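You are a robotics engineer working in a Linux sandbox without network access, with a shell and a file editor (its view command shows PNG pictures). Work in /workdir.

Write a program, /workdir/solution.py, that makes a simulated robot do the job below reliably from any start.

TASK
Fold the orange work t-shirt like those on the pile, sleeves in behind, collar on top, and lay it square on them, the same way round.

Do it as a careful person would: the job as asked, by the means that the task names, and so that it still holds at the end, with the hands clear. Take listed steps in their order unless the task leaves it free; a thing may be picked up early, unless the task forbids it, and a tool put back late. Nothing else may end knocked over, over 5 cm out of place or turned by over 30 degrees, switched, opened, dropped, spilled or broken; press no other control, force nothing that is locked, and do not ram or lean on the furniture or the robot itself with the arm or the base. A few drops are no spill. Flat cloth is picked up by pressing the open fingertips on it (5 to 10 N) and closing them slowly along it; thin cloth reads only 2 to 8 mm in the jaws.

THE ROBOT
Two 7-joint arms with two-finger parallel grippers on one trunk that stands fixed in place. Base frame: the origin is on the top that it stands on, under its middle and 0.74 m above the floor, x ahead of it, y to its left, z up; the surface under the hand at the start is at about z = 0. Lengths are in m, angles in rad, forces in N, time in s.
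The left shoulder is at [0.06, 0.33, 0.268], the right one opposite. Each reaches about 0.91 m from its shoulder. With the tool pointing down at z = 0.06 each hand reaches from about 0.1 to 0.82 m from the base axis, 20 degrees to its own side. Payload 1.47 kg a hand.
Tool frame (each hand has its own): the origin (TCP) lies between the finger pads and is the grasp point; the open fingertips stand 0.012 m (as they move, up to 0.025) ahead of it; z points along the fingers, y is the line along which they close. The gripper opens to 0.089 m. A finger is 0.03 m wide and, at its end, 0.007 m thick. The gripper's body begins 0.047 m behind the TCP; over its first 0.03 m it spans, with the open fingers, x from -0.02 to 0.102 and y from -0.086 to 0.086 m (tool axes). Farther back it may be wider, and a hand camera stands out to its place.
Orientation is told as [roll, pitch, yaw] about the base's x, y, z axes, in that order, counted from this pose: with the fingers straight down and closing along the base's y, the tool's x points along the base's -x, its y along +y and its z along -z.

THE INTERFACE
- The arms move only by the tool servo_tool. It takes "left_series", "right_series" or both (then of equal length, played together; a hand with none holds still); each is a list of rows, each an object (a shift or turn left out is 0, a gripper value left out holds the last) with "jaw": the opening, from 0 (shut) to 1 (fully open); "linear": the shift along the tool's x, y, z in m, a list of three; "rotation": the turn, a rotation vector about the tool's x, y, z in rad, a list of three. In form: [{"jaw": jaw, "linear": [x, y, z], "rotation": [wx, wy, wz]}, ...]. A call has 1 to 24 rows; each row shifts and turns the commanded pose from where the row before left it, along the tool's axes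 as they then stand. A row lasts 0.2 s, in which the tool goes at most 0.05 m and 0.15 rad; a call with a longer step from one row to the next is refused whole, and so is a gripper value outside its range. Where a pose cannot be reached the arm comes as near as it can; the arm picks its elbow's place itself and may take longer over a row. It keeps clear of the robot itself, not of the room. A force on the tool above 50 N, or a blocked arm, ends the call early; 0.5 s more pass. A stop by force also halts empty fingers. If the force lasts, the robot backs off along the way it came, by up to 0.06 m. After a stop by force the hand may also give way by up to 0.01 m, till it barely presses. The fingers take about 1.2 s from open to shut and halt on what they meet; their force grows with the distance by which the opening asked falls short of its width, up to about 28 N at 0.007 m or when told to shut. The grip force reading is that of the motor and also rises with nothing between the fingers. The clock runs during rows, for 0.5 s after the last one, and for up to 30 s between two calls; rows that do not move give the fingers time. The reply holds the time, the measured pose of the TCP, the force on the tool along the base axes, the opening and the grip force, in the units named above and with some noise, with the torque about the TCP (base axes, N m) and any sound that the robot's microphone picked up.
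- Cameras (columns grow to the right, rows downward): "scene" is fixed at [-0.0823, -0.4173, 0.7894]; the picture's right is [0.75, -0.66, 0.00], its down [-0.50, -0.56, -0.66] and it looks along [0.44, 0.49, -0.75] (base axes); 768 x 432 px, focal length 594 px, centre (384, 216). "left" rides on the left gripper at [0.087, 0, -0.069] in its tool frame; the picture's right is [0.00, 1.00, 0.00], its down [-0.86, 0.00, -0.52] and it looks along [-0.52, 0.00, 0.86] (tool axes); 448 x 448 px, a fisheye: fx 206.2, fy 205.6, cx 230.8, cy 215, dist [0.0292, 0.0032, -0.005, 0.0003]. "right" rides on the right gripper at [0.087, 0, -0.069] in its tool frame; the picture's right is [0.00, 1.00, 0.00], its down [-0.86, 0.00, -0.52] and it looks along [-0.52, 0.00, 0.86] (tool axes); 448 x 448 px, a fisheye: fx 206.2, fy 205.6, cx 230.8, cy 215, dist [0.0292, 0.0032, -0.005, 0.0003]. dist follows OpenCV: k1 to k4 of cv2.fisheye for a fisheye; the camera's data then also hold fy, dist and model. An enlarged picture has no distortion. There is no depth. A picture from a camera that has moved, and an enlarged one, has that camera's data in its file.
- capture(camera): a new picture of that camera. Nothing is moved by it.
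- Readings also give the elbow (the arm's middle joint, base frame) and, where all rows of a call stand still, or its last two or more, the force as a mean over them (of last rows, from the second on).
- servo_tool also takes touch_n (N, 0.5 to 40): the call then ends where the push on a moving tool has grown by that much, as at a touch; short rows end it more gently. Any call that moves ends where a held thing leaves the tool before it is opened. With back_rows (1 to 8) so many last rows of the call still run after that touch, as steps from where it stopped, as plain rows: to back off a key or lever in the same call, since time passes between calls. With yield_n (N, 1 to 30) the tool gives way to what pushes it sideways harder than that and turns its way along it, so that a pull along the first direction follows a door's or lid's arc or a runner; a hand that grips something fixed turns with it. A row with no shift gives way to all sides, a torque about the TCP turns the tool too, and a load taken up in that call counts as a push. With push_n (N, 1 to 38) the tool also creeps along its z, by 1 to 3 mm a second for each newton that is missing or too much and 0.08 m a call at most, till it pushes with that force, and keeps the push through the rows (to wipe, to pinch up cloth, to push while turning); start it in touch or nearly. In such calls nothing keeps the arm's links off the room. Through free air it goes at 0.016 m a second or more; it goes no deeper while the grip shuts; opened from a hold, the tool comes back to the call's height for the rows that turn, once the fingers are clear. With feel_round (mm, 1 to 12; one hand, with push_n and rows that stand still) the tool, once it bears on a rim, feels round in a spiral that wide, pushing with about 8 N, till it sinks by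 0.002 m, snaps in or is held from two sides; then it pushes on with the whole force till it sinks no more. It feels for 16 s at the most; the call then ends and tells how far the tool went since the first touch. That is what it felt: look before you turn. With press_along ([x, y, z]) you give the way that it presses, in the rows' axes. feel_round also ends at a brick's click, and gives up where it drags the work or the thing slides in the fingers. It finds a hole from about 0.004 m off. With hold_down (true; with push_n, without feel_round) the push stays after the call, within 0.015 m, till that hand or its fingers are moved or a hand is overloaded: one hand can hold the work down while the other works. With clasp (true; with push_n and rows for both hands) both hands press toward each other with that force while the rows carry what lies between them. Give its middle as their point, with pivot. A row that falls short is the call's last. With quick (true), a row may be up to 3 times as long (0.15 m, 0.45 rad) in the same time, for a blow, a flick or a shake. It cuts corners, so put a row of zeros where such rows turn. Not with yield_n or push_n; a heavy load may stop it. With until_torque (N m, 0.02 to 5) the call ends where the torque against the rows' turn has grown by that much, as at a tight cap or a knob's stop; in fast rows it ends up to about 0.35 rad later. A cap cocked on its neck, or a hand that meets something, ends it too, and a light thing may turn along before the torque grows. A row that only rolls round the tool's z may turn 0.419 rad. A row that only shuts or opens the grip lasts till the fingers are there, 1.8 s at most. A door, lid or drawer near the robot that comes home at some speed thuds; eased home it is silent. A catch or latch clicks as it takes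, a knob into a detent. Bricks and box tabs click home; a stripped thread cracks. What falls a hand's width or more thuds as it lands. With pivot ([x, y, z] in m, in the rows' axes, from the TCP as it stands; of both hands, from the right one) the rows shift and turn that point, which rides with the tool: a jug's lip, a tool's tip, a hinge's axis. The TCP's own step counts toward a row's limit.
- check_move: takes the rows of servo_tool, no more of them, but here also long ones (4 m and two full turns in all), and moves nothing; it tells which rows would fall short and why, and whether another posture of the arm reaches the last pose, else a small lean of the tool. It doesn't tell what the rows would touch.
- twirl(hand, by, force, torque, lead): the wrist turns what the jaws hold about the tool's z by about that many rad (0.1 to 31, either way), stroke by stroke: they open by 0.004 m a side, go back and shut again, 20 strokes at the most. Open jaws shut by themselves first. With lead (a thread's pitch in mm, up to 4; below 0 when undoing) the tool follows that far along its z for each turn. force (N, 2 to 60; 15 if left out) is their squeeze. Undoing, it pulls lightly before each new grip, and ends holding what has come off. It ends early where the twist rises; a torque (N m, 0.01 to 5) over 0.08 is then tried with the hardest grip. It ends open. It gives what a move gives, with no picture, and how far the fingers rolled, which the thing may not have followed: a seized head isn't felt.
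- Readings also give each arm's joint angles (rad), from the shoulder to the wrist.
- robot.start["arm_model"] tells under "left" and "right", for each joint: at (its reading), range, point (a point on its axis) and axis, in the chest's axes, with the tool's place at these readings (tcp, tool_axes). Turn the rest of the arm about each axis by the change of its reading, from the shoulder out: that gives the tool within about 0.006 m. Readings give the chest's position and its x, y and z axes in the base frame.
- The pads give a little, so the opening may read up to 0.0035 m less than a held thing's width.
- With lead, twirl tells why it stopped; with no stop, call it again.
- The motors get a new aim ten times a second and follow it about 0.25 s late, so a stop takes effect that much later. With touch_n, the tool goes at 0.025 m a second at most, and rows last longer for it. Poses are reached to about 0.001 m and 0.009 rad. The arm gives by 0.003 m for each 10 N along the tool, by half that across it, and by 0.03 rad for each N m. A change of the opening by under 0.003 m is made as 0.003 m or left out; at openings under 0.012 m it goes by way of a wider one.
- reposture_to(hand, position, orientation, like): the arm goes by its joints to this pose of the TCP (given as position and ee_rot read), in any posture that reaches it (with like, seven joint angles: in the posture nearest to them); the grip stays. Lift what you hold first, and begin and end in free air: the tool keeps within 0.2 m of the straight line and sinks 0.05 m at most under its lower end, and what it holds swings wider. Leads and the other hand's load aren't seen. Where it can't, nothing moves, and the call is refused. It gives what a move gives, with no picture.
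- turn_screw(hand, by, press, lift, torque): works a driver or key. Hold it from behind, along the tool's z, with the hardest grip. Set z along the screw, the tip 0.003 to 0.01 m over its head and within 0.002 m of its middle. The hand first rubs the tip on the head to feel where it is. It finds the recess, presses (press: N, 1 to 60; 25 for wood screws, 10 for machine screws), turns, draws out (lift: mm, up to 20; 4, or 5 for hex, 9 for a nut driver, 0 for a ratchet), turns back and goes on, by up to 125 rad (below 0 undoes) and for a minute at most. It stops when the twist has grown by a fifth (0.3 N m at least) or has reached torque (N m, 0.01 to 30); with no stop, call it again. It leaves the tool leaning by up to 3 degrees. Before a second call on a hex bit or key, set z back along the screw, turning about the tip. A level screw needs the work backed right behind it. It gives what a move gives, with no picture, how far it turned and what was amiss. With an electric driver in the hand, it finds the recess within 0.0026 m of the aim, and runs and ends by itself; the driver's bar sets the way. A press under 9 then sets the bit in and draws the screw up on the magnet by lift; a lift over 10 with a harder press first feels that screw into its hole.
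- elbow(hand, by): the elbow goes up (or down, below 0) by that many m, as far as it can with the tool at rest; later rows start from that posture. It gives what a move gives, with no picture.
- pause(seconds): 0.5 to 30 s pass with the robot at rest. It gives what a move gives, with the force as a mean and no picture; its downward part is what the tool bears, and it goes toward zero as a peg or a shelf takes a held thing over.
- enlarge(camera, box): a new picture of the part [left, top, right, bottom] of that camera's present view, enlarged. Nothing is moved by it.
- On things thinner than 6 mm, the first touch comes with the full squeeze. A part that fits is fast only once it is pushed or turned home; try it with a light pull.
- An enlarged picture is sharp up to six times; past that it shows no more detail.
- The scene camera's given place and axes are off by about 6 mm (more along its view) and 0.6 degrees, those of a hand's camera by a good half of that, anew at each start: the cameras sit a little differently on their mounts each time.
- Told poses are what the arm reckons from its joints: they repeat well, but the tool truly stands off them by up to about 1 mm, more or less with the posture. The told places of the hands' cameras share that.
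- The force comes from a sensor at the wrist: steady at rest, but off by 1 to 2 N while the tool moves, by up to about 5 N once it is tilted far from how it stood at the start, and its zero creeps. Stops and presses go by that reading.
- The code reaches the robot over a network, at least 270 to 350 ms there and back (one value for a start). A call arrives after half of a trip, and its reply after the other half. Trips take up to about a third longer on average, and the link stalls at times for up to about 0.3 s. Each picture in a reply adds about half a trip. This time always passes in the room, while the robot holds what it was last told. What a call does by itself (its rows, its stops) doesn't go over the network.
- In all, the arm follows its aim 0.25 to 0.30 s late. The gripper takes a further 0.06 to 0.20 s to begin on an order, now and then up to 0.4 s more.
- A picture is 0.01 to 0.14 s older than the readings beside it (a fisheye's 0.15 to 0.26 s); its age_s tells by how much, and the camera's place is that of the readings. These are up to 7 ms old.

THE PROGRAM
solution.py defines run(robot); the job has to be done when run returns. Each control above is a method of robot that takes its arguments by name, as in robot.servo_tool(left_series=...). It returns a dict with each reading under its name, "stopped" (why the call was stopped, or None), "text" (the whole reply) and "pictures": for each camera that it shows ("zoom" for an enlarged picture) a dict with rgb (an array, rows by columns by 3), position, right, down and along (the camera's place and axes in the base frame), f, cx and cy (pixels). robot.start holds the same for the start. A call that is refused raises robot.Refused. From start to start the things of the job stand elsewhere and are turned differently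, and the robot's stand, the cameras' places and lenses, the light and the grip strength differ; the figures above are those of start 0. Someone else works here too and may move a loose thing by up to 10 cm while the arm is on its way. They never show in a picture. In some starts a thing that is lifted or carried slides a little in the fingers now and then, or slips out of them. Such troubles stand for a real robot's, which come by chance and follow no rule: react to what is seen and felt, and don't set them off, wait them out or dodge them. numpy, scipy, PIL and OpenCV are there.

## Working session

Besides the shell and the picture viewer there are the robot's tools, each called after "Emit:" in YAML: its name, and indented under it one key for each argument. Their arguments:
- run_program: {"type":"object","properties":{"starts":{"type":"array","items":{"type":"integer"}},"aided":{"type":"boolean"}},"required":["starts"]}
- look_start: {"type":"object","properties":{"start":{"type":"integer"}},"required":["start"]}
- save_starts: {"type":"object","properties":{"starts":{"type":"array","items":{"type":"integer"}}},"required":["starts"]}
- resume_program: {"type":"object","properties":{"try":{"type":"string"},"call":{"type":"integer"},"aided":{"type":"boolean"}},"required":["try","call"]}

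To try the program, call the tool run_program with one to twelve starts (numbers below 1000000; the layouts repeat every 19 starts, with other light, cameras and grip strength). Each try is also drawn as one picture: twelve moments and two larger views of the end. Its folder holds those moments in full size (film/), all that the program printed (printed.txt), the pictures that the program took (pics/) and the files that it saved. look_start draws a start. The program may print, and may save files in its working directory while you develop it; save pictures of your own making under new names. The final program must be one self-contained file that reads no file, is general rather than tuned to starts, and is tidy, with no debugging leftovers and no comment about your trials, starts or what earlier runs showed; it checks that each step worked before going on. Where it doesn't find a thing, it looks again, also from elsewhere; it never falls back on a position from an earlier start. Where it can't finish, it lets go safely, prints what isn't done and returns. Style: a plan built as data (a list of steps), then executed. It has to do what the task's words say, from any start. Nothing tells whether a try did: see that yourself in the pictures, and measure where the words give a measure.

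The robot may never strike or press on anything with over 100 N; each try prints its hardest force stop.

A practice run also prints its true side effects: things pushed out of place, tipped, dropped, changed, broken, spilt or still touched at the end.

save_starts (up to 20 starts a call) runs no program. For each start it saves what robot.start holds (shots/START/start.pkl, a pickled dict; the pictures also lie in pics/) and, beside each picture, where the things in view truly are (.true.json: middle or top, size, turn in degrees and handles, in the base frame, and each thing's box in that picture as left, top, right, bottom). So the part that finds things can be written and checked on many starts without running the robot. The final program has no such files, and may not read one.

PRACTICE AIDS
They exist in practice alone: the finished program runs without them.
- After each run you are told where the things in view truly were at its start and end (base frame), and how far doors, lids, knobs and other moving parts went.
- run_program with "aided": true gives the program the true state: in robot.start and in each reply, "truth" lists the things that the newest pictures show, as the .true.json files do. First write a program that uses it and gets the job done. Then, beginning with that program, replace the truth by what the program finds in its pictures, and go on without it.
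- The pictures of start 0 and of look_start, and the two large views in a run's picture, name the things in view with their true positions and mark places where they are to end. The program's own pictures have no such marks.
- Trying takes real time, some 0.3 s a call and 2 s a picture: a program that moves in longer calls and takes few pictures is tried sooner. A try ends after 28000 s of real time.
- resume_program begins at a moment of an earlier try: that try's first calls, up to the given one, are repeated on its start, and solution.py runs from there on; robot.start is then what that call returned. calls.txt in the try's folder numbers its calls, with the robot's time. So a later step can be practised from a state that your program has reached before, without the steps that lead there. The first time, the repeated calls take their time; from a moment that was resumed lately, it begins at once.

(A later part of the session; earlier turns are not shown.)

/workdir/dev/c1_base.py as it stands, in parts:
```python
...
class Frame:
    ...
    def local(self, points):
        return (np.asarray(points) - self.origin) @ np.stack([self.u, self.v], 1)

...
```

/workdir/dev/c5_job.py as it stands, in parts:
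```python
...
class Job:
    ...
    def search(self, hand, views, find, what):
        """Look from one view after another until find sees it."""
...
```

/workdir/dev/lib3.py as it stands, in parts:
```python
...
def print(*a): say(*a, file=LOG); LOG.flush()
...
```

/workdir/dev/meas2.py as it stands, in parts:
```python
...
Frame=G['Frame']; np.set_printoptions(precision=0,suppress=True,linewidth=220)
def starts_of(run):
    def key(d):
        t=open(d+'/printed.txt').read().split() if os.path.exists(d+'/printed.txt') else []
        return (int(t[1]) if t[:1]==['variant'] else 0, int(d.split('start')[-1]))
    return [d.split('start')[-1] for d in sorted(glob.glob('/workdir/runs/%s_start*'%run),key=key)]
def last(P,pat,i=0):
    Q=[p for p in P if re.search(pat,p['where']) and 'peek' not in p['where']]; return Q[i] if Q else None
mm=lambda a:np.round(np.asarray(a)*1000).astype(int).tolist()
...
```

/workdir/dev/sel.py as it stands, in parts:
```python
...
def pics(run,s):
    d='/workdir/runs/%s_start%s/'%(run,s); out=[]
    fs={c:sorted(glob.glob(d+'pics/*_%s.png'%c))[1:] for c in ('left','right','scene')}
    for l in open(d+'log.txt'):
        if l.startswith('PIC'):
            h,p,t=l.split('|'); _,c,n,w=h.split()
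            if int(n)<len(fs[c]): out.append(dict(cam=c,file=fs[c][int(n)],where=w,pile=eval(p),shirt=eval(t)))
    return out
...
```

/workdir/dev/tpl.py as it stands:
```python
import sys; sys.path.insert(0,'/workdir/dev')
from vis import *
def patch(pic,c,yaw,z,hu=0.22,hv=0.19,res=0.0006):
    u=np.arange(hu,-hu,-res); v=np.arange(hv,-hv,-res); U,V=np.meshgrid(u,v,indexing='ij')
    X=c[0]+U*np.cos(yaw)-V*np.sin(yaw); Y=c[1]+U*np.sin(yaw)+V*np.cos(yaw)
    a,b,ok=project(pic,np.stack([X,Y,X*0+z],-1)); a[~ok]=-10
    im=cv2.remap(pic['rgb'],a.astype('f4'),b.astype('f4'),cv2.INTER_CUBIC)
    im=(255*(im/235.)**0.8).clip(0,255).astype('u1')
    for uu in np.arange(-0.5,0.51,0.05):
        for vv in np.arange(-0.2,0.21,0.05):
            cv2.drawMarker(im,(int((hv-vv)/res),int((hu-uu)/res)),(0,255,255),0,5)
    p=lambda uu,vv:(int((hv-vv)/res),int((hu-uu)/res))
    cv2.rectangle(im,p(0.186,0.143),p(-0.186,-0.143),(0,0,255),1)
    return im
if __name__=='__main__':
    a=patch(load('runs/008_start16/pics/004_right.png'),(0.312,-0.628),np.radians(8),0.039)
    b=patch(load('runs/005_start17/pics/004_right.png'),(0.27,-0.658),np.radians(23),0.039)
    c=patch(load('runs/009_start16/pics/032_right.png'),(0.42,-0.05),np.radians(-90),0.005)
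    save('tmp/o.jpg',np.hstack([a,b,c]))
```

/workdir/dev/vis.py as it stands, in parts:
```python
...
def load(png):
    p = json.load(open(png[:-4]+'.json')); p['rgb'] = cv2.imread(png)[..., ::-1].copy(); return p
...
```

View /workdir/tmp/a.jpg

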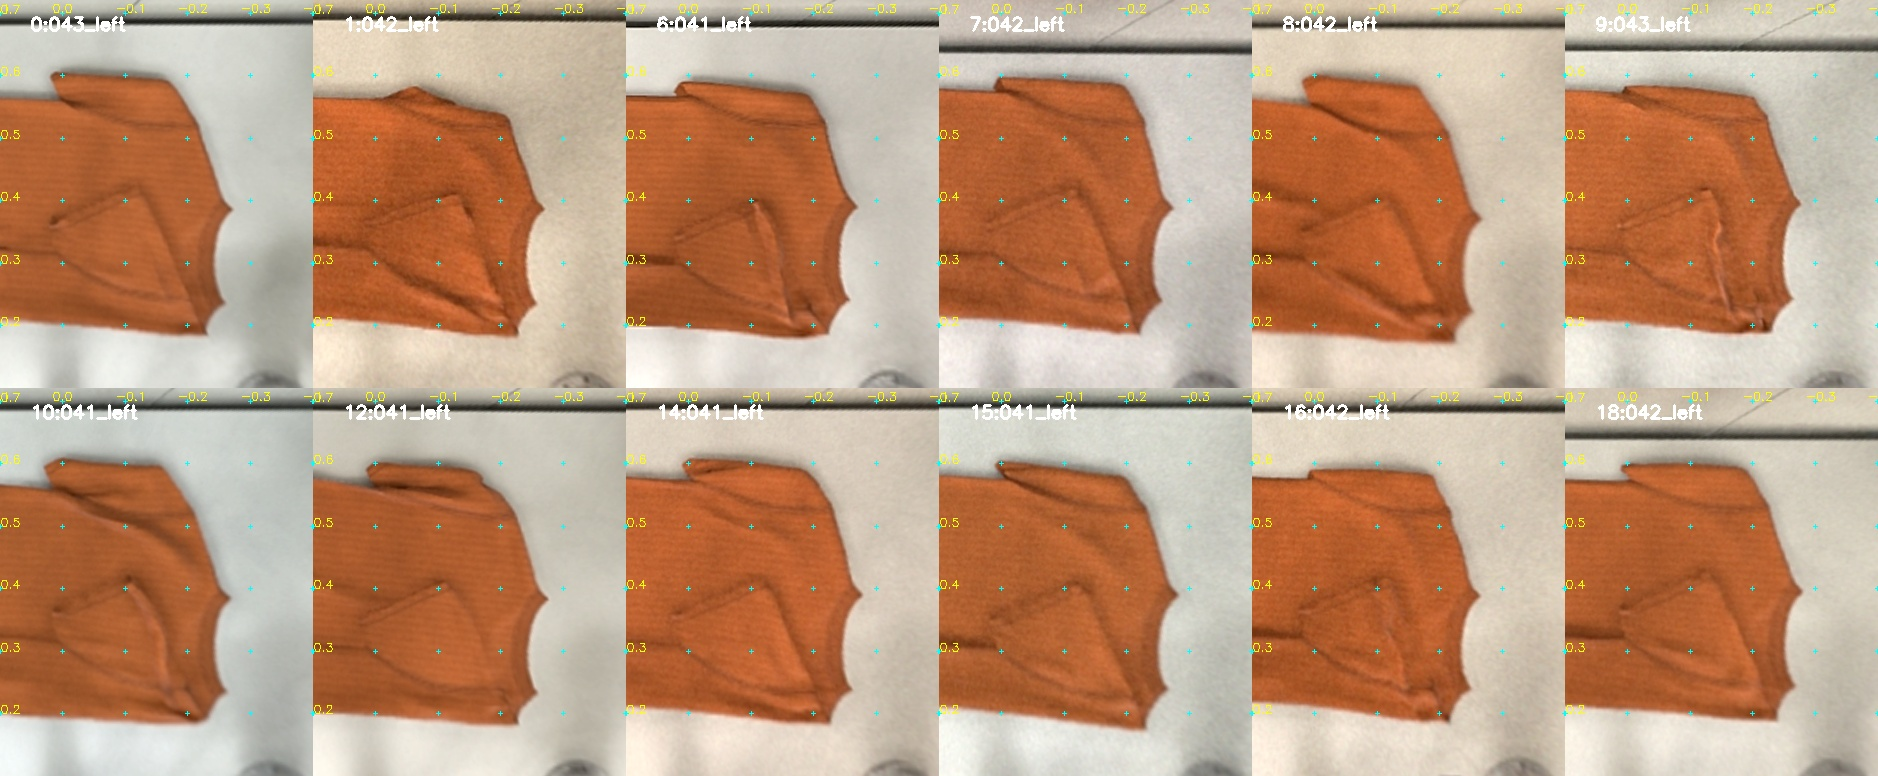

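View /workdir/tmp/o.jpg

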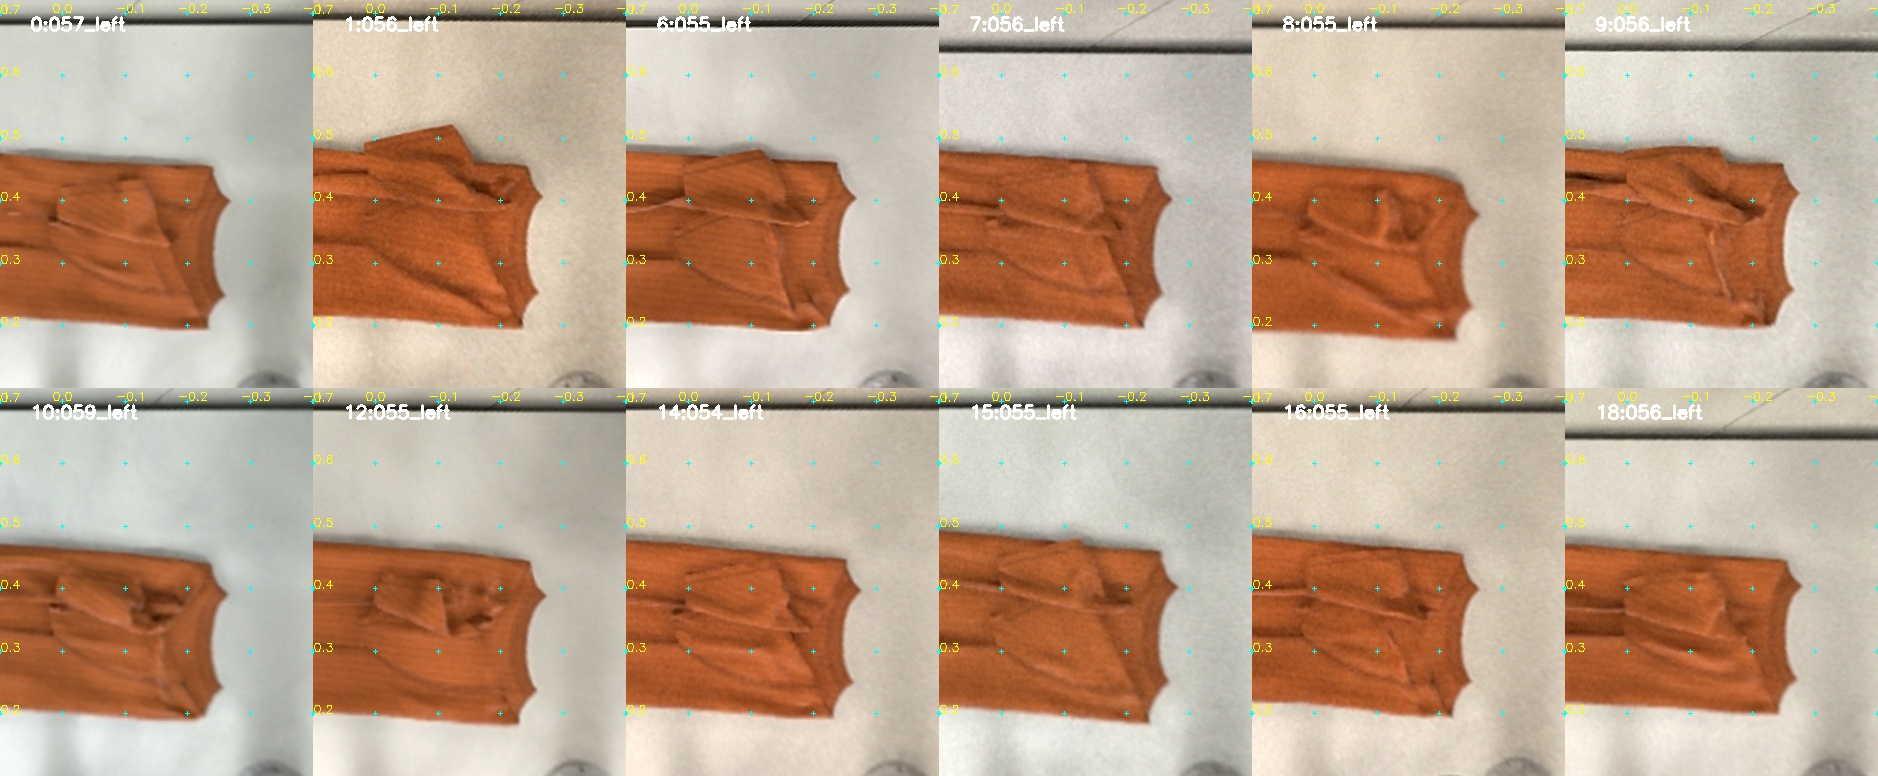

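```bash
cd /workdir; python3 dev/meas2.py 026; python3 dev/sel.py pile 026 4 right lies_on_pile 0 0 6 7 8 9 10 12 14 15 16 18 1
```

```text
== 0 variant 0 {}
  strip  w hem..shoulder [259, 260, 257, 251, 255, 259] len 657 neck 1
  half   w [278, 291, 299, 260, 248] mid [-13, -23, -33, -20, -16] u [-134, 247] neck -22 top 0.04
  stack  w [270, 274, 280, 288, 296] mid [9, 6, 5, 7, 4] u [-188, 204] v [-144, 154] stripe [-48, 21] -1.0 neck [193, 9] 24 top 0.076
         corners [[102, 5, 57], [44, -81, 57], [104, -51, 41], [120, -13, 41]]
== 1 variant 1 {'apart': 0.22, 'draw': 0.03}
  strip  w hem..shoulder [270, 265, 264, 285, 313, 259] len 654 neck -14
   TypeError 'NoneType' object is not subscriptable
== 6 variant 2 {'end_z': 0.05, 'draw': 0.03, 'width': 0.268, 'near': 0.205, 'far_z': 0.457}
  strip  w hem..shoulder [262, 266, 268, 266, 277, 266] len 654 neck 0
  half   w [281, 275, 268, 264, 240] mid [-1, -9, -12, -13, -5] u [-110, 225] neck -4 top 0.049
  stack  w [272, 274, 284, 294, 296] mid [-3, -5, -7, -7, -7] u [-198, 182] v [-156, 142] stripe [-84, 1] 0.1 neck [164, -1] 41 top 0.074
         corners [[112, 4, 54], [105, -61, 49], [73, -124, 48], [39, -7, 47]]
== 12 variant 3 {'end_z': 0.033, 'draw': 0.03, 'apex': 0.18}
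  strip  w hem..shoulder [265, 265, 267, 263, 267, 263] len 661 neck -1
  half   w [275, 268, 270, 278, 255] mid [-15, -13, -8, -2, -11] u [-113, 248] neck -22 top 0.037
  stack  w [274, 289, 303, 314, 323] mid [-3, -4, -2, 0, -2] u [-180, 193] v [-166, 161] stripe [-78, 6] 1.7 neck [174, 3] 41 top 0.074
         corners [[131, 44, 49], [138, -63, 49], [94, -123, 50], [105, 27, 55]]
== 14 variant 4 {'apart': 0.22, 'end_z': 0.05, 'inn': 0.026, 'gapn': 0.055}
  strip  w hem..shoulder [271, 267, 260, 257, 255, 255] len 661 neck 4
  half   w [272, 280, 288, 284, 250] mid [-6, -11, -16, -17, -6] u [-113, 230] neck 16 top 0.059
   TypeError 'NoneType' object is not subscriptable
== 15 variant 5 {'end_z': 0.06, 'land': (0.19, 0.35), 'width': 0.268, 'near': 0.205, 'far_z': 0.457}
  strip  w hem..shoulder [289, 283, 275, 271, 271, 271] len 656 neck 4
  half   w [290, 290, 288, 290, 286] mid [-13, -17, -19, -19, -18] u [-102, 250] neck -18 top 0.048
  stack  w [284, 290, 292, 290, 286] mid [6, 7, 7, 6, 7] u [-199, 174] v [-145, 154] stripe [-95, 15] -0.5 neck [156, 6] 41 top 0.085
         corners [[106, 23, 55], [107, -55, 49], [51, -127, 57], [70, -5, 45]]
== 16 variant 6 {'apart': 0.2, 'end_z': 0.04, 'draw': 0.04, 'end': -0.14, 'stretch': 0.007}
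  strip  w hem..shoulder [267, 259, 260, 257, 261, 261] len 649 neck 0
  half   w [271, 271, 313, 271, 253] mid [-4, -6, -27, -1, -3] u [-118, 241] neck 7 top 0.053
  stack  w [265, 271, 284, 298, 304] mid [9, 11, 12, 15, 14] u [-175, 207] v [-141, 167] stripe [-62, 15] 0.3 neck [190, 8] 34 top 0.075
         corners [[123, 48, 43], [122, -41, 52], [94, -94, 48], [97, -1, 63]]
== 7 variant 7 {'spine_in': 0.014, 'spine_gap': 0.036, 'draw': 0.02}
  strip  w hem..shoulder [275, 263, 258, 255, 258, 258] len 652 neck 2
  half   w [269, 269, 273, 276, 260] mid [-4, -6, -2, 0, -5] u [-113, 251] neck 0 top 0.041
   TypeError 'NoneType' object is not subscriptable
== 9 variant 8 {'spine_in': 0.024, 'spine_gap': 0.056, 'draw': 0.03, 'end': -0.145, 'end_z': 0.045}
  strip  w hem..shoulder [275, 270, 264, 268, 280, 259] len 665 neck 0
  half   w [282, 299, 303, 278, 271] mid [-10, -24, -23, -12, -11] u [-105, 246] neck -7 top 0.047
  stack  w [267, 273, 285, 286, 283] mid [1, -6, -10, -11, -12] u [-192, 188] v [-154, 137] stripe [-80, 6] -4.0 neck [171, -20] 41 top 0.074
         corners [[122, -3, 58], [110, -79, 49], [36, -154, 19], [96, -18, 46]]
== 18 variant 9 {'width': 0.246, 'near': 0.217, 'far_z': 0.447, 'apart': 0.2, 'draw': 0.03}
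  strip  w hem..shoulder [253, 251, 247, 246, 242, 245] len 663 neck 7
  half   w [260, 254, 255, 253, 254] mid [-4, -7, -5, -4, -2] u [-110, 250] neck 1 top 0.042
   TypeError 'NoneType' object is not subscriptable
== 10 variant 10 {'end_z': 0.05, 'draw': 0.03, 'land': (0.195, 0.29), 'apex': 0.28}
  strip  w hem..shoulder [234, 253, 255, 257, 257, 253] len 656 neck 2
  half   w [270, 255, 258, 252, 246] mid [-16, -14, -5, -4, -4] u [-107, 255] neck -7 top 0.039
  stack  w [262, 270, 290, 297, 301] mid [-9, -8, -9, -5, -2] u [-176, 196] v [-156, 149] stripe [-72, 4] -1.5 neck [181, -19] 41 top 0.078
         corners [[127, 4, 47], [124, -53, 50], [37, -96, 55], [69, 18, 51]]
== 8 variant 11 {'draw': 0.03, 'vn': 0.02, 'width': 0.268, 'near': 0.205, 'far_z': 0.457}
  strip  w hem..shoulder [256, 269, 268, 264, 263, 259] len 653 neck -3
  half   w [277, 268, 283, 275, 250] mid [-18, -23, -21, -15, -8] u [-111, 253] neck -1 top 0.039
  stack  w [271, 275, 280, 283, 277] mid [15, 16, 17, 18, 19] u [-191, 177] v [-124, 160] stripe [-85, 36] -0.5 neck [174, 3] 41 top 0.076
         corners [[118, 32, 49], [85, -25, 48], [72, -105, 58], [85, -11, 52]]
```

View /workdir/tmp/o.jpg

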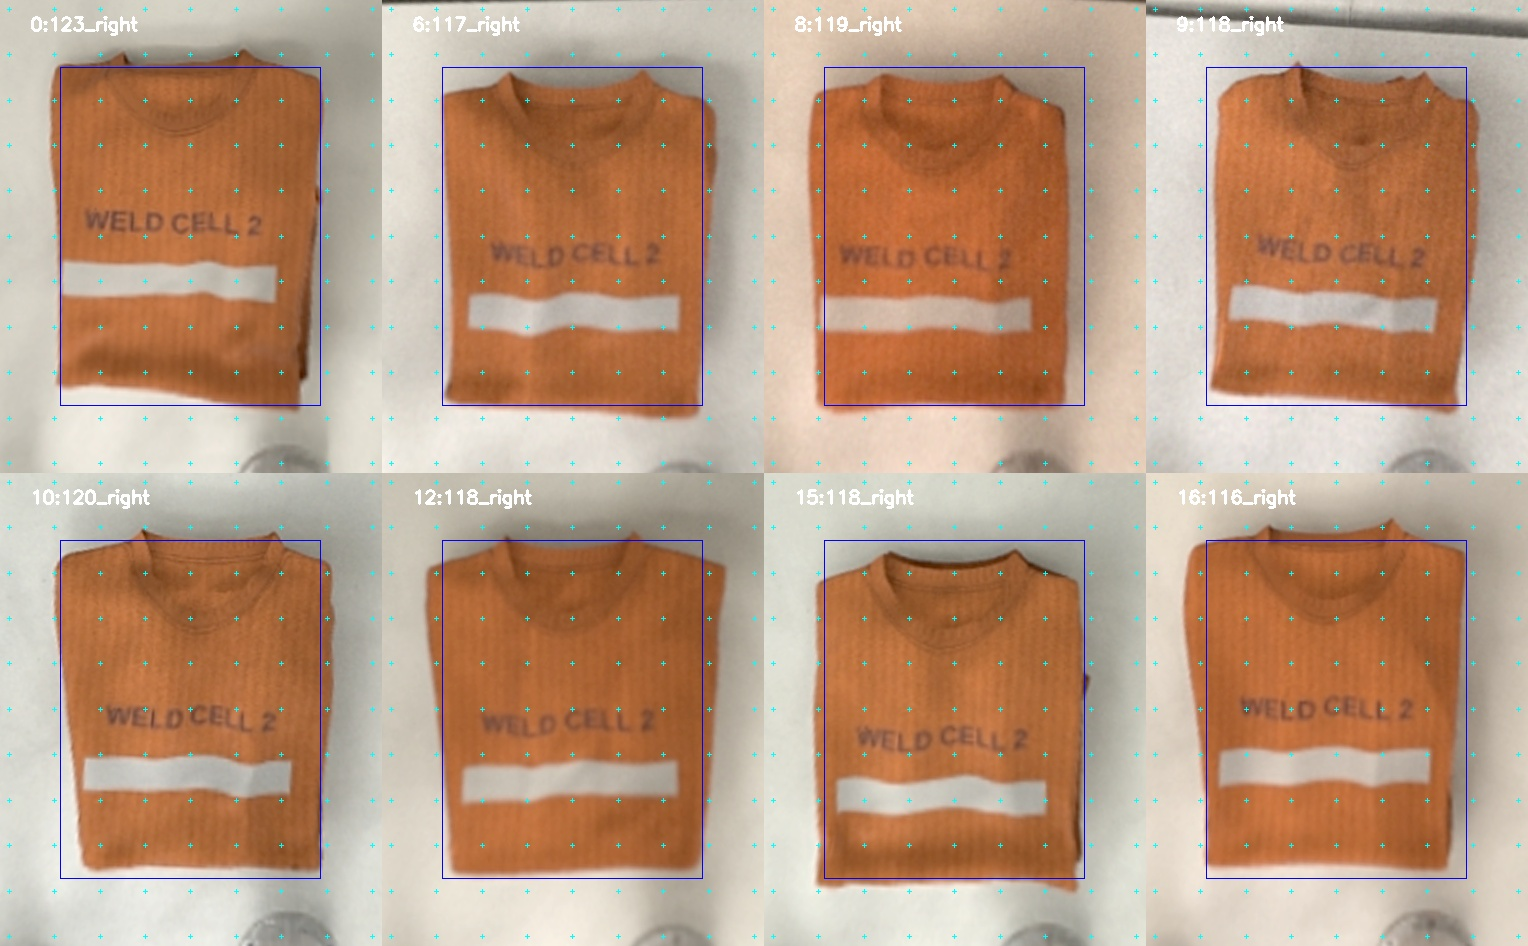

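```bash
cd /workdir; cat > dev/tips.py <<'E'
import sys; sys.path.insert(0,'/workdir/dev')
from meas2 import *
run=sys.argv[1]
for s in starts_of(run):
    P=pics(run,s); print('==',s,open('/workdir/runs/%s_start%s/printed.txt'%(run,s)).readline().strip())
    for pat in ('lies_open','lies_face_down:[0-9]+/_run','lies_as_strip'):
        p=last(P,pat)
        if p and p['shirt']: print('   ',pat[:12],[mm(q) for q in p['shirt'][0][0]])
E
python3 dev/tips.py 026; python3 - <<'E'
import json
print(json.dumps(json.load(open('/workdir/shots/9/pics/000_scene.true.json')),indent=0)[:3000].replace('\n',''))
E
sed -n '/turn_over/p' runs/026_start9/log.txt | head -20; grep -A2 'turn_over' runs/026_start9/log.txt | tail -16
```

```text
== 0 variant 0 {}
    lies_open [[608, 446, 2], [314, 416, 2], [285, -149, 3], [484, -61, 1]]
    lies_face_do [[329, 426, 7], [573, 416, 2], [535, -112, 1], [404, -129, 11]]
    lies_as_stri [[339, 428, 8], [402, 416, 20], [409, -125, 16], [409, -127, 9]]
== 1 variant 1 {'apart': 0.22, 'draw': 0.03}
    lies_open [[568, 432, 2], [314, 415, 5], [283, -145, 1], [494, -67, 6]]
    lies_face_do [[332, 421, 8], [551, 421, 2], [542, -106, 1], [387, -131, 13]]
    lies_as_stri [[344, 421, 10], [443, 427, 16], [490, -132, 2], [402, -131, 13]]
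== 6 variant 2 {'end_z': 0.05, 'draw': 0.03, 'width': 0.268, 'near': 0.205, 'far_z': 0.457}
    lies_open [[608, 447, 3], [333, 411, 2], [291, -159, 2], [522, -55, 1]]
    lies_face_do [[311, 424, 16], [577, 408, 3], [496, -111, 1], [383, -127, 20]]
    lies_as_stri [[319, 424, 19], [390, 414, 21], [449, -124, 10], [385, -117, 8]]
== 12 variant 3 {'end_z': 0.033, 'draw': 0.03, 'apex': 0.18}
    lies_open [[620, 441, 2], [350, 408, 2], [291, -160, 1], [483, -82, 1]]
    lies_face_do [[316, 424, 8], [585, 400, 2], [532, -117, 1], [395, -131, 8]]
    lies_as_stri [[327, 425, 9], [393, 409, 13], [393, -127, 17], [394, -130, 5]]
== 14 variant 4 {'apart': 0.22, 'end_z': 0.05, 'inn': 0.026, 'gapn': 0.055}
    lies_open [[617, 441, 7], [339, 410, 1], [279, -155, 1], [492, -73, 1]]
    lies_face_do [[315, 426, 7], [583, 402, 2], [525, -116, 1], [394, -131, 10]]
    lies_as_stri [[323, 427, 8], [409, 406, 21], [416, -137, 11], [398, -129, 5]]
== 15 variant 5 {'end_z': 0.06, 'land': (0.19, 0.35), 'width': 0.268, 'near': 0.205, 'far_z': 0.457}
    lies_open [[627, 429, 2], [348, 402, 1], [278, -155, 1], [492, -68, 1]]
    lies_face_do [[311, 423, 8], [587, 403, 2], [497, -114, 1], [388, -133, 11]]
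    lies_as_stri [[312, 425, 8], [444, 411, 19], [444, -119, 12], [394, -130, 7]]
== 16 variant 6 {'apart': 0.2, 'end_z': 0.04, 'draw': 0.04, 'end': -0.14, 'stretch': 0.007}
    lies_open [[608, 442, 2], [331, 416, 2], [294, -147, 1], [495, -68, 1]]
    lies_face_do [[325, 427, 16], [587, 414, 3], [514, -113, 1], [394, -124, 15]]
    lies_as_stri [[330, 429, 18], [406, 426, 17], [431, -123, 9], [397, -113, 7]]
== 7 variant 7 {'spine_in': 0.014, 'spine_gap': 0.036, 'draw': 0.02}
    lies_open [[618, 448, 4], [346, 410, 2], [266, -152, 7], [480, -60, 1]]
    lies_face_do [[313, 428, 7], [583, 404, 2], [504, -130, 2], [400, -131, 10]]
    lies_as_stri [[319, 427, 7], [430, 410, 21], [431, -135, 9], [408, -130, 5]]
== 9 variant 8 {'spine_in': 0.024, 'spine_gap': 0.056, 'draw': 0.03, 'end': -0.145, 'end_z': 0.045}
    lies_open [[609, 434, 2], [342, 411, 1], [284, -149, 1], [502, -60, 7]]
    lies_face_do [[326, 416, 7], [571, 407, 2], [539, -117, 1], [394, -137, 18]]
    lies_as_stri [[337, 418, 8], [424, 412, 20], [456, -153, 14], [396, -127, 8]]
== 18 variant 9 {'width': 0.246, 'near': 0.217, 'far_z': 0.447, 'apart': 0.2, 'draw': 0.03}
    lies_open [[605, 444, 10], [306, 418, 1], [279, -145, 1], [488, -66, 1]]
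    lies_face_do [[335, 413, 18], [574, 406, 4], [530, -114, 1], [406, -141, 12]]
    lies_as_stri [[340, 413, 20], [389, 410, 15], [403, -132, 15], [412, -139, 9]]
== 10 variant 10 {'end_z': 0.05, 'draw': 0.03, 'land': (0.195, 0.29), 'apex': 0.28}
    lies_open [[605, 442, 2], [332, 411, 14], [283, -152, 1], [515, -54, 1]]
    lies_face_do [[327, 425, 7], [561, 414, 2], [536, -104, 1], [395, -117, 27]]
    lies_as_stri [[356, 429, 8], [380, 418, 12], [377, -99, 18], [381, -100, 13]]
== 8 variant 11 {'draw': 0.03, 'vn': 0.02, 'width': 0.268, 'near': 0.205, 'far_z': 0.457}
    lies_open [[612, 438, 2], [315, 415, 2], [292, -152, 1], [496, -84, 1]]
    lies_face_do [[310, 428, 8], [576, 409, 2], [538, -114, 1], [390, -132, 6]]
    lies_as_stri [[319, 431, 8], [403, 411, 10], [403, -125, 14], [395, -130, 5]]
{"time_s": 0.0,"things": [{"name": "orange work t-shirt","centre": [0.23,-0.151,0.017],"corners": [[0.007,-0.188,0.002],[0.459,-0.327,0.002],[0.351,0.115,0.002],[0.097,-0.016,0.005]],"top_z": 0.075,"own_corners": [[0.351,0.115,0.002],[0.007,-0.188,0.002],[0.46,-0.3,0.002],[0.224,-0.071,0.07]],"lies_open": 0.35,"neck": [0.28,-0.189,0.04],"box": [215,281,439,432]},{"name": "folded orange t-shirt","centre": [0.264,-0.691,0.029],"size": [0.286,0.372,0.02],"yaw": -84.0,"tilt": 0,"foot_top_z": [0.02,0.039],"box": [633,307,768,432]},{"name": "folded orange t-shirt","centre": [0.267,-0.681,0.009],"size": [0.286,0.372,0.02],"yaw": -86.0,"tilt": 0,"foot_top_z": [-0.004,0.022],"box": [631,320,673,432]}]}
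== pinch:455/turn_over:599 t=58.9 real 1047 
PIC left 4 pinch:458/turn_over:599 | [] | [([[0.609, 0.434, 0.002], [0.342, 0.411, 0.001], [0.284, -0.149, 0.001], [0.502, -0.06, 0.007]], [0.376, -0.218, 0.002], 0.038)]
PIC right 1 pinch:458/turn_over:599 | [] | [([[0.609, 0.434, 0.002], [0.342, 0.411, 0.001], [0.284, -0.149, 0.001], [0.502, -0.06, 0.007]], [0.376, -0.218, 0.002], 0.038)]
== turn_over:605/_run_code:88 t=74.2 real 1264 
== turn_over:606/_run_code:88 t=77.9 real 1321 
== turn_over:606/_run_code:88 t=81.6 real 1382 
== let_go:364/turn_over:607 t=86.8 real 1446 
PIC right 1 pinch:458/turn_over:599 | [] | [([[0.609, 0.434, 0.002], [0.342, 0.411, 0.001], [0.284, -0.149, 0.001], [0.502, -0.06, 0.007]], [0.376, -0.218, 0.002], 0.038)]
== press_and_shut:476/pinch:461 t=62.0 real 1066 
    l [0.5197, 0.4125, 0.0258] F [-1.3, 0.2, 4.3] M [-0.01, 0.02, 0.0] w 0.0504 0.6 q [0.18, 0.37, -0.35, 2.25, 0.24, 0.56, -1.87]
--
== turn_over:605/_run_code:88 t=74.2 real 1264 
    l [0.3794, 0.3977, 0.5716] F [0.1, -0.5, -0.9] M [-0.02, -0.01, 0.0] w 0.0045 9.0 q [0.23, -0.22, -0.32, 1.22, -0.09, 2.09, -1.7]
    r [0.3419, -0.2006, 0.5691] F [0.1, 0.8, -1.1] M [-0.03, -0.01, 0.01] w 0.0036 28.0 q [0.25, -0.24, 0.13, 1.25, 0.04, 2.12, 1.97]
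== turn_over:606/_run_code:88 t=77.9 real 1321 
    l [0.5279, 0.3973, 0.3539] F [0.0, -1.1, -1.2] M [0.07, -0.04, 0.03] w 0.0039 8.7 q [0.19, -0.35, -0.31, 2.16, -0.07, 0.91, -1.67]
    r [0.4909, -0.2003, 0.3525] F [0.1, 0.6, -0.8] M [-0.02, 0.02, 0.02] w 0.0036 27.7 q [0.26, -0.38, 0.08, 2.18, -0.12, 0.98, 1.96]
== turn_over:606/_run_code:88 t=81.6 real 1382 
    l [0.2322, 0.3972, 0.0333] F [1.6, 0.3, 3.1] M [-0.03, -0.04, 0.01] w 0.0039 8.7 q [-0.02, -0.44, -0.46, 3.06, -0.3, 0.71, -1.74]
    r [0.197, -0.1982, 0.0309] F [2.4, -1.0, 6.5] M [0.0, -0.14, -0.04] w 0.0036 28.2 q [0.54, -0.42, 0.31, 3.08, 0.21, 0.64, 2.22]
== let_go:364/turn_over:607 t=86.8 real 1446 
    l [0.4214, 0.2493, 0.3024] F [0.3, -0.1, 0.0] M [0.01, 0.05, -0.01] w 0.0399 0.1 q [0.08, -0.37, 0.11, 2.2, 0.05, 1.32, -0.67]
    r [0.3201, -0.4208, 0.2491] F [-0.1, 0.0, 0.1] M [-0.01, -0.01, -0.01] w 0.0405 0.0 q [0.26, -0.8, -0.47, 2.57, -0.34, 1.34, 1.15]
```

```bash
cd /workdir; cat > dev/lat.py <<'E'
import sys; sys.path.insert(0,'/workdir/dev')
from meas2 import *
run=sys.argv[1]
for s in starts_of(run):
    P=pics(run,s); p=last(P,'lies_on_pile')
    if not p: continue
    L=open('/workdir/runs/%s_start%s/log.txt'%(run,s)).read().split('\n')
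    i=max(k for k,l in enumerate(L) if l.startswith('== lay_on_pile'))
    hands=[eval(re.search(r'\[.*?\]',L[i+k]).group()) for k in (1,2)]
    seen=[l for l in L[:i] if l.startswith('SEEN see_pile')][-1]
    o=eval(re.search(r'\[.*?\]',seen).group()); a=float(re.search(r'\] (\S+) deg',seen).group(1))
    c,ang=max(p['pile'],key=lambda t:t[0][2]); f=Frame(c[:2],np.radians(ang))
    pin=[l for l in L if l.startswith('PINCH')][-1]
    w=[re.search(r' w (\S+)',L[i+k]).group(1) for k in (1,2)]
    print(s,'pile err',mm(f.local(np.array(o))),'%.1f'%(a-ang),'hands',[mm(f.local(np.array(h[:2]))) for h in hands],w,pin[6:])
E
python3 dev/lat.py 026; python3 dev/sel.py raw 026 6 left,right '_peek.*lay_on_pile' 0,1,2,3 8 16 10 
```

```text
0 pile err [0, 3] 0.8 hands [[-142, 96], [-155, -91]] ['0.0075', '0.0092'] {'left': ([0.28, 0.048], 'fix -0.006', [-0.111, 0.079]), 'right': ([0.465, 0.042], 'fix -0.002', [-0.129, -0.105])}
6 pile err [-3, -1] -0.2 hands [[-147, 93], [-158, -94]] ['0.0065', '0.0072'] {'left': ([0.26, 0.049], 'fix -0.006', [-0.091, 0.091]), 'right': ([0.444, 0.046], 'fix -0.010', [-0.103, -0.093])}
12 pile err [-1, 0] 0.6 hands [[-154, 91], [-143, -97]] ['0.0065', '0.0068'] {'left': ([0.231, 0.059], 'fix -0.009', [-0.105, 0.077]), 'right': ([0.414, 0.041], 'fix -0.007', [-0.096, -0.107])}
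15 pile err [-2, 2] 0.0 hands [[-156, 94], [-147, -91]] ['0.0067', '0.0083'] {'left': ([0.261, 0.051], 'fix -0.001', [-0.082, 0.079]), 'right': ([0.445, 0.04], 'fix 0.008', [-0.073, -0.105])}
16 pile err [5, 3] -0.3 hands [[-137, 105], [-132, -97]] ['0.0072', '0.0072'] {'left': ([0.243, 0.053], 'fix -0.005', [-0.102, 0.095]), 'right': ([0.443, 0.043], 'fix 0.001', [-0.097, -0.105])}
9 pile err [0, -1] -0.4 hands [[-141, 93], [-146, -93]] ['0.0063', '0.0081'] {'left': ([0.266, 0.05], 'fix -0.006', [-0.086, 0.082]), 'right': ([0.45, 0.047], 'fix -0.006', [-0.089, -0.102])}
10 pile err [5, -3] 0.6 hands [[-148, 87], [-142, -98]] ['0.0059', '0.0069'] {'left': ([0.239, 0.056], 'fix -0.001', [-0.091, 0.077]), 'right': ([0.422, 0.036], 'fix -0.005', [-0.087, -0.107])}
8 pile err [-3, 11] 0.8 hands [[-158, 102], [-145, -83]] ['0.0065', '0.01'] {'left': ([0.238, 0.051], 'fix -0.009', [-0.097, 0.073]), 'right': ([0.422, 0.047], 'fix 0.001', [-0.087, -0.111])}
```

View /workdir/tmp/o.jpg

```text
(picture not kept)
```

```bash
cd /workdir; grep -n -A10 'def raise_elbows' dev/c1_base_024.py runs/026_start9/solution.py | head -40; cat dev/probe2.py | head -60; grep REPOSTURE runs/026_start9/log.txt runs/026_start1/log.txt
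```

```text
runs/026_start9/solution.py:350:    def raise_elbows(self):
runs/026_start9/solution.py-351-        """Bring an elbow that has drifted aside back above its arm, if that hand is in free air."""
runs/026_start9/solution.py-352-        for hand, mirror in zip(HANDS, (-1, 1)):
runs/026_start9/solution.py-353-            joints, pose = self.reading[hand + "_joint angles"], self.pose[hand]
runs/026_start9/solution.py-354-            if abs(joints[2] - 0.3) > 0.4 and pose.point[2] > 0.2:
runs/026_start9/solution.py-355-                bearing = angle_of(np.subtract(pose.point, SHOULDERS[hand]))
runs/026_start9/solution.py-356-                like = [mirror * bearing - 0.3, joints[1], 0.3, joints[3], 0.0, joints[5], mirror * (bearing + PI - pose.yaw)]
runs/026_start9/solution.py-357-                self.reading = self.robot.reposture_to(hand=hand, position=self.reading[hand + "_position"],
runs/026_start9/solution.py-358-                                                       orientation=self.reading[hand + "_ee_rot"], like=like)
runs/026_start9/solution.py-359-                self.pose[hand] = self.measured(hand)
runs/026_start9/solution.py-360-

def run(robot):
    job = Job(robot); arms = job.arms
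    f = open("out.txt", "w")
    def rep(*a):
        r = arms.reading; print(*a, [l for l in r["text"].split("\n") if "short" in l], np.round(r["left_joint angles"][:4], 2).tolist(), np.round(r["right_joint angles"][:4], 2).tolist(), file=f); f.flush()
    def go(tag, ways, **k):
        try: arms.move(ways, **k); ok = "ok"
        except Trouble as t: ok = str(t)[:70]
        if tag or ok != "ok": rep(tag, ok)
    arms.move({"left": [PARKED["left"]], "right": [Pose((0.42, -0.25, 0.3), PI, WIDE)]})
    arms.raise_elbows()
    home = job.home = job.see_pile(job.see_pile((0.26, -0.62)).origin)
    move = arms.move; out = []
    def spy(w, **k):
        try: move(w, **k)
        except Trouble as t: out.append("STOP(%s)" % str(t)[11:58]); raise
        if w.get("right") and w["right"][-1].point[2] < 0.03: out.append("%.1f:%s" % (1000 * arms.reading["right_position"][2], [round(v) for v in arms.reading["right_force"]]))
    arms.move = spy
    for n in range(3):
        arms.raise_elbows(); pile = job.pile; del out[:]
        angle = np.clip(0, pile.angle - 0.1, pile.angle + 0.1); way = heading((pile.angle + angle) / 2)
        for side, goal in ((0, Frame(pile.origin + (0.31 - pile.origin[0]) / way[0] * way, angle)), (PI, home)):
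            if not job.attempt(job.shove, side, goal):
                out.append("FAILED"); job.stand_back(); job.see_pile(job.see_pile(job.pile.origin).origin)
        t = [x for x in robot.capture(camera="right")["truth"] if "folded" in x["name"]]
        print(*out, np.round(np.subtract(t[0]["centre"], t[-1]["centre"])[:2], 3).tolist(), t[0]["yaw"] - t[-1]["yaw"], np.round(home.local(job.pile.origin), 3), "%.2f" % (job.pile.angle - home.angle), file=f)
    arms.move = move
    x = (0.21, 0.235, 0.26)[int(abs(robot.start["left_position"][0]) * 10000) % 3]
    for swing in (0.4, 0.25, 0.1, -0.05, -0.2, -0.4):
        go("", {"left": [Pose((0.43, 0.08, 0.44), PI, WIDE)], "right": [Pose((0.32, -0.42, 0.25), 2.3)]})
        arms.raise_elbows((0.3, swing)); rep("== x", x, "swing", swing)
        yaw = PI - 0.04
        def Q(y, z, dx=0, lean=None): return {"left": [Pose((x + 0.21 + dx, y - 0.008, z), yaw, 0.004, lean)], "right": [Pose((x + dx, y, z), yaw, 0.004)]}
        go("", {"left": [Pose((0.48, 0.05, 0.26), yaw)], "right": [Pose((0.26, -0.34, 0.22), yaw)]}); go("", Q(-0.22, 0.14, -0.015)); go("", Q(-0.22, 0.09, -0.015))
        go("drag", Q(-0.315, 0.085, -0.025), step=0.03)
        ways = [Q(-0.315 + 0.655 * s, z, -0.025 * (1 - s), (-0.15, 0) if s > 0.5 else None) for s, z in ((0.12, 0.10), (0.42, 0.24), (0.6, 0.24), (0.93, 0.08), (1, 0.055))]
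        go("fold", {h: sum((w[h] for w in ways), []) for h in HANDS}, step=0.035)
        go("", {"left": [Pose((0.50, 0.3, 0.26), PI)], "right": [arms.pose["right"].moved((0, 0, 0.08)), Pose((0.24, 0.0, 0.2), yaw), Pose((0.42, -0.25, 0.3), PI)]})
runs/026_start9/log.txt:REPOSTURE right [-0.656, -0.391, 0.3, 2.189, 0.0, 1.237, 2.788] -> [-0.656, -0.26, 0.276, 2.199, 0.072, 1.196, 2.726] [0.4362, -0.4691, 0.263] None
runs/026_start9/log.txt:REPOSTURE right [-0.633, -0.805, 0.3, 2.569, 0.0, 1.335, 0.808] -> [-0.559, -0.723, 0.183, 2.581, 0.12, 1.274, 0.688] [0.3205, -0.4201, 0.2494] None
runs/026_start9/log.txt:REPOSTURE right [0.022, -0.159, 0.3, 1.588, 0.0, 1.707, 0.322] -> [0.028, -0.162, 0.253, 1.588, 0.04, 1.709, 0.288] [0.4508, -0.2007, 0.443] None
runs/026_start9/log.txt:REPOSTURE right [-0.069, -0.447, 0.3, 2.199, 0.0, 1.382, 0.231] -> [-0.04, -0.454, 0.216, 2.199, 0.096, 1.386, 0.138] [0.4003, -0.249, 0.3203] None
runs/026_start1/log.txt:REPOSTURE right [-0.633, -0.798, 0.3, 2.569, 0.0, 1.333, 0.808] -> [-0.555, -0.73, 0.18, 2.581, 0.124, 1.279, 0.688] [0.3194, -0.4189, 0.2509] None
```

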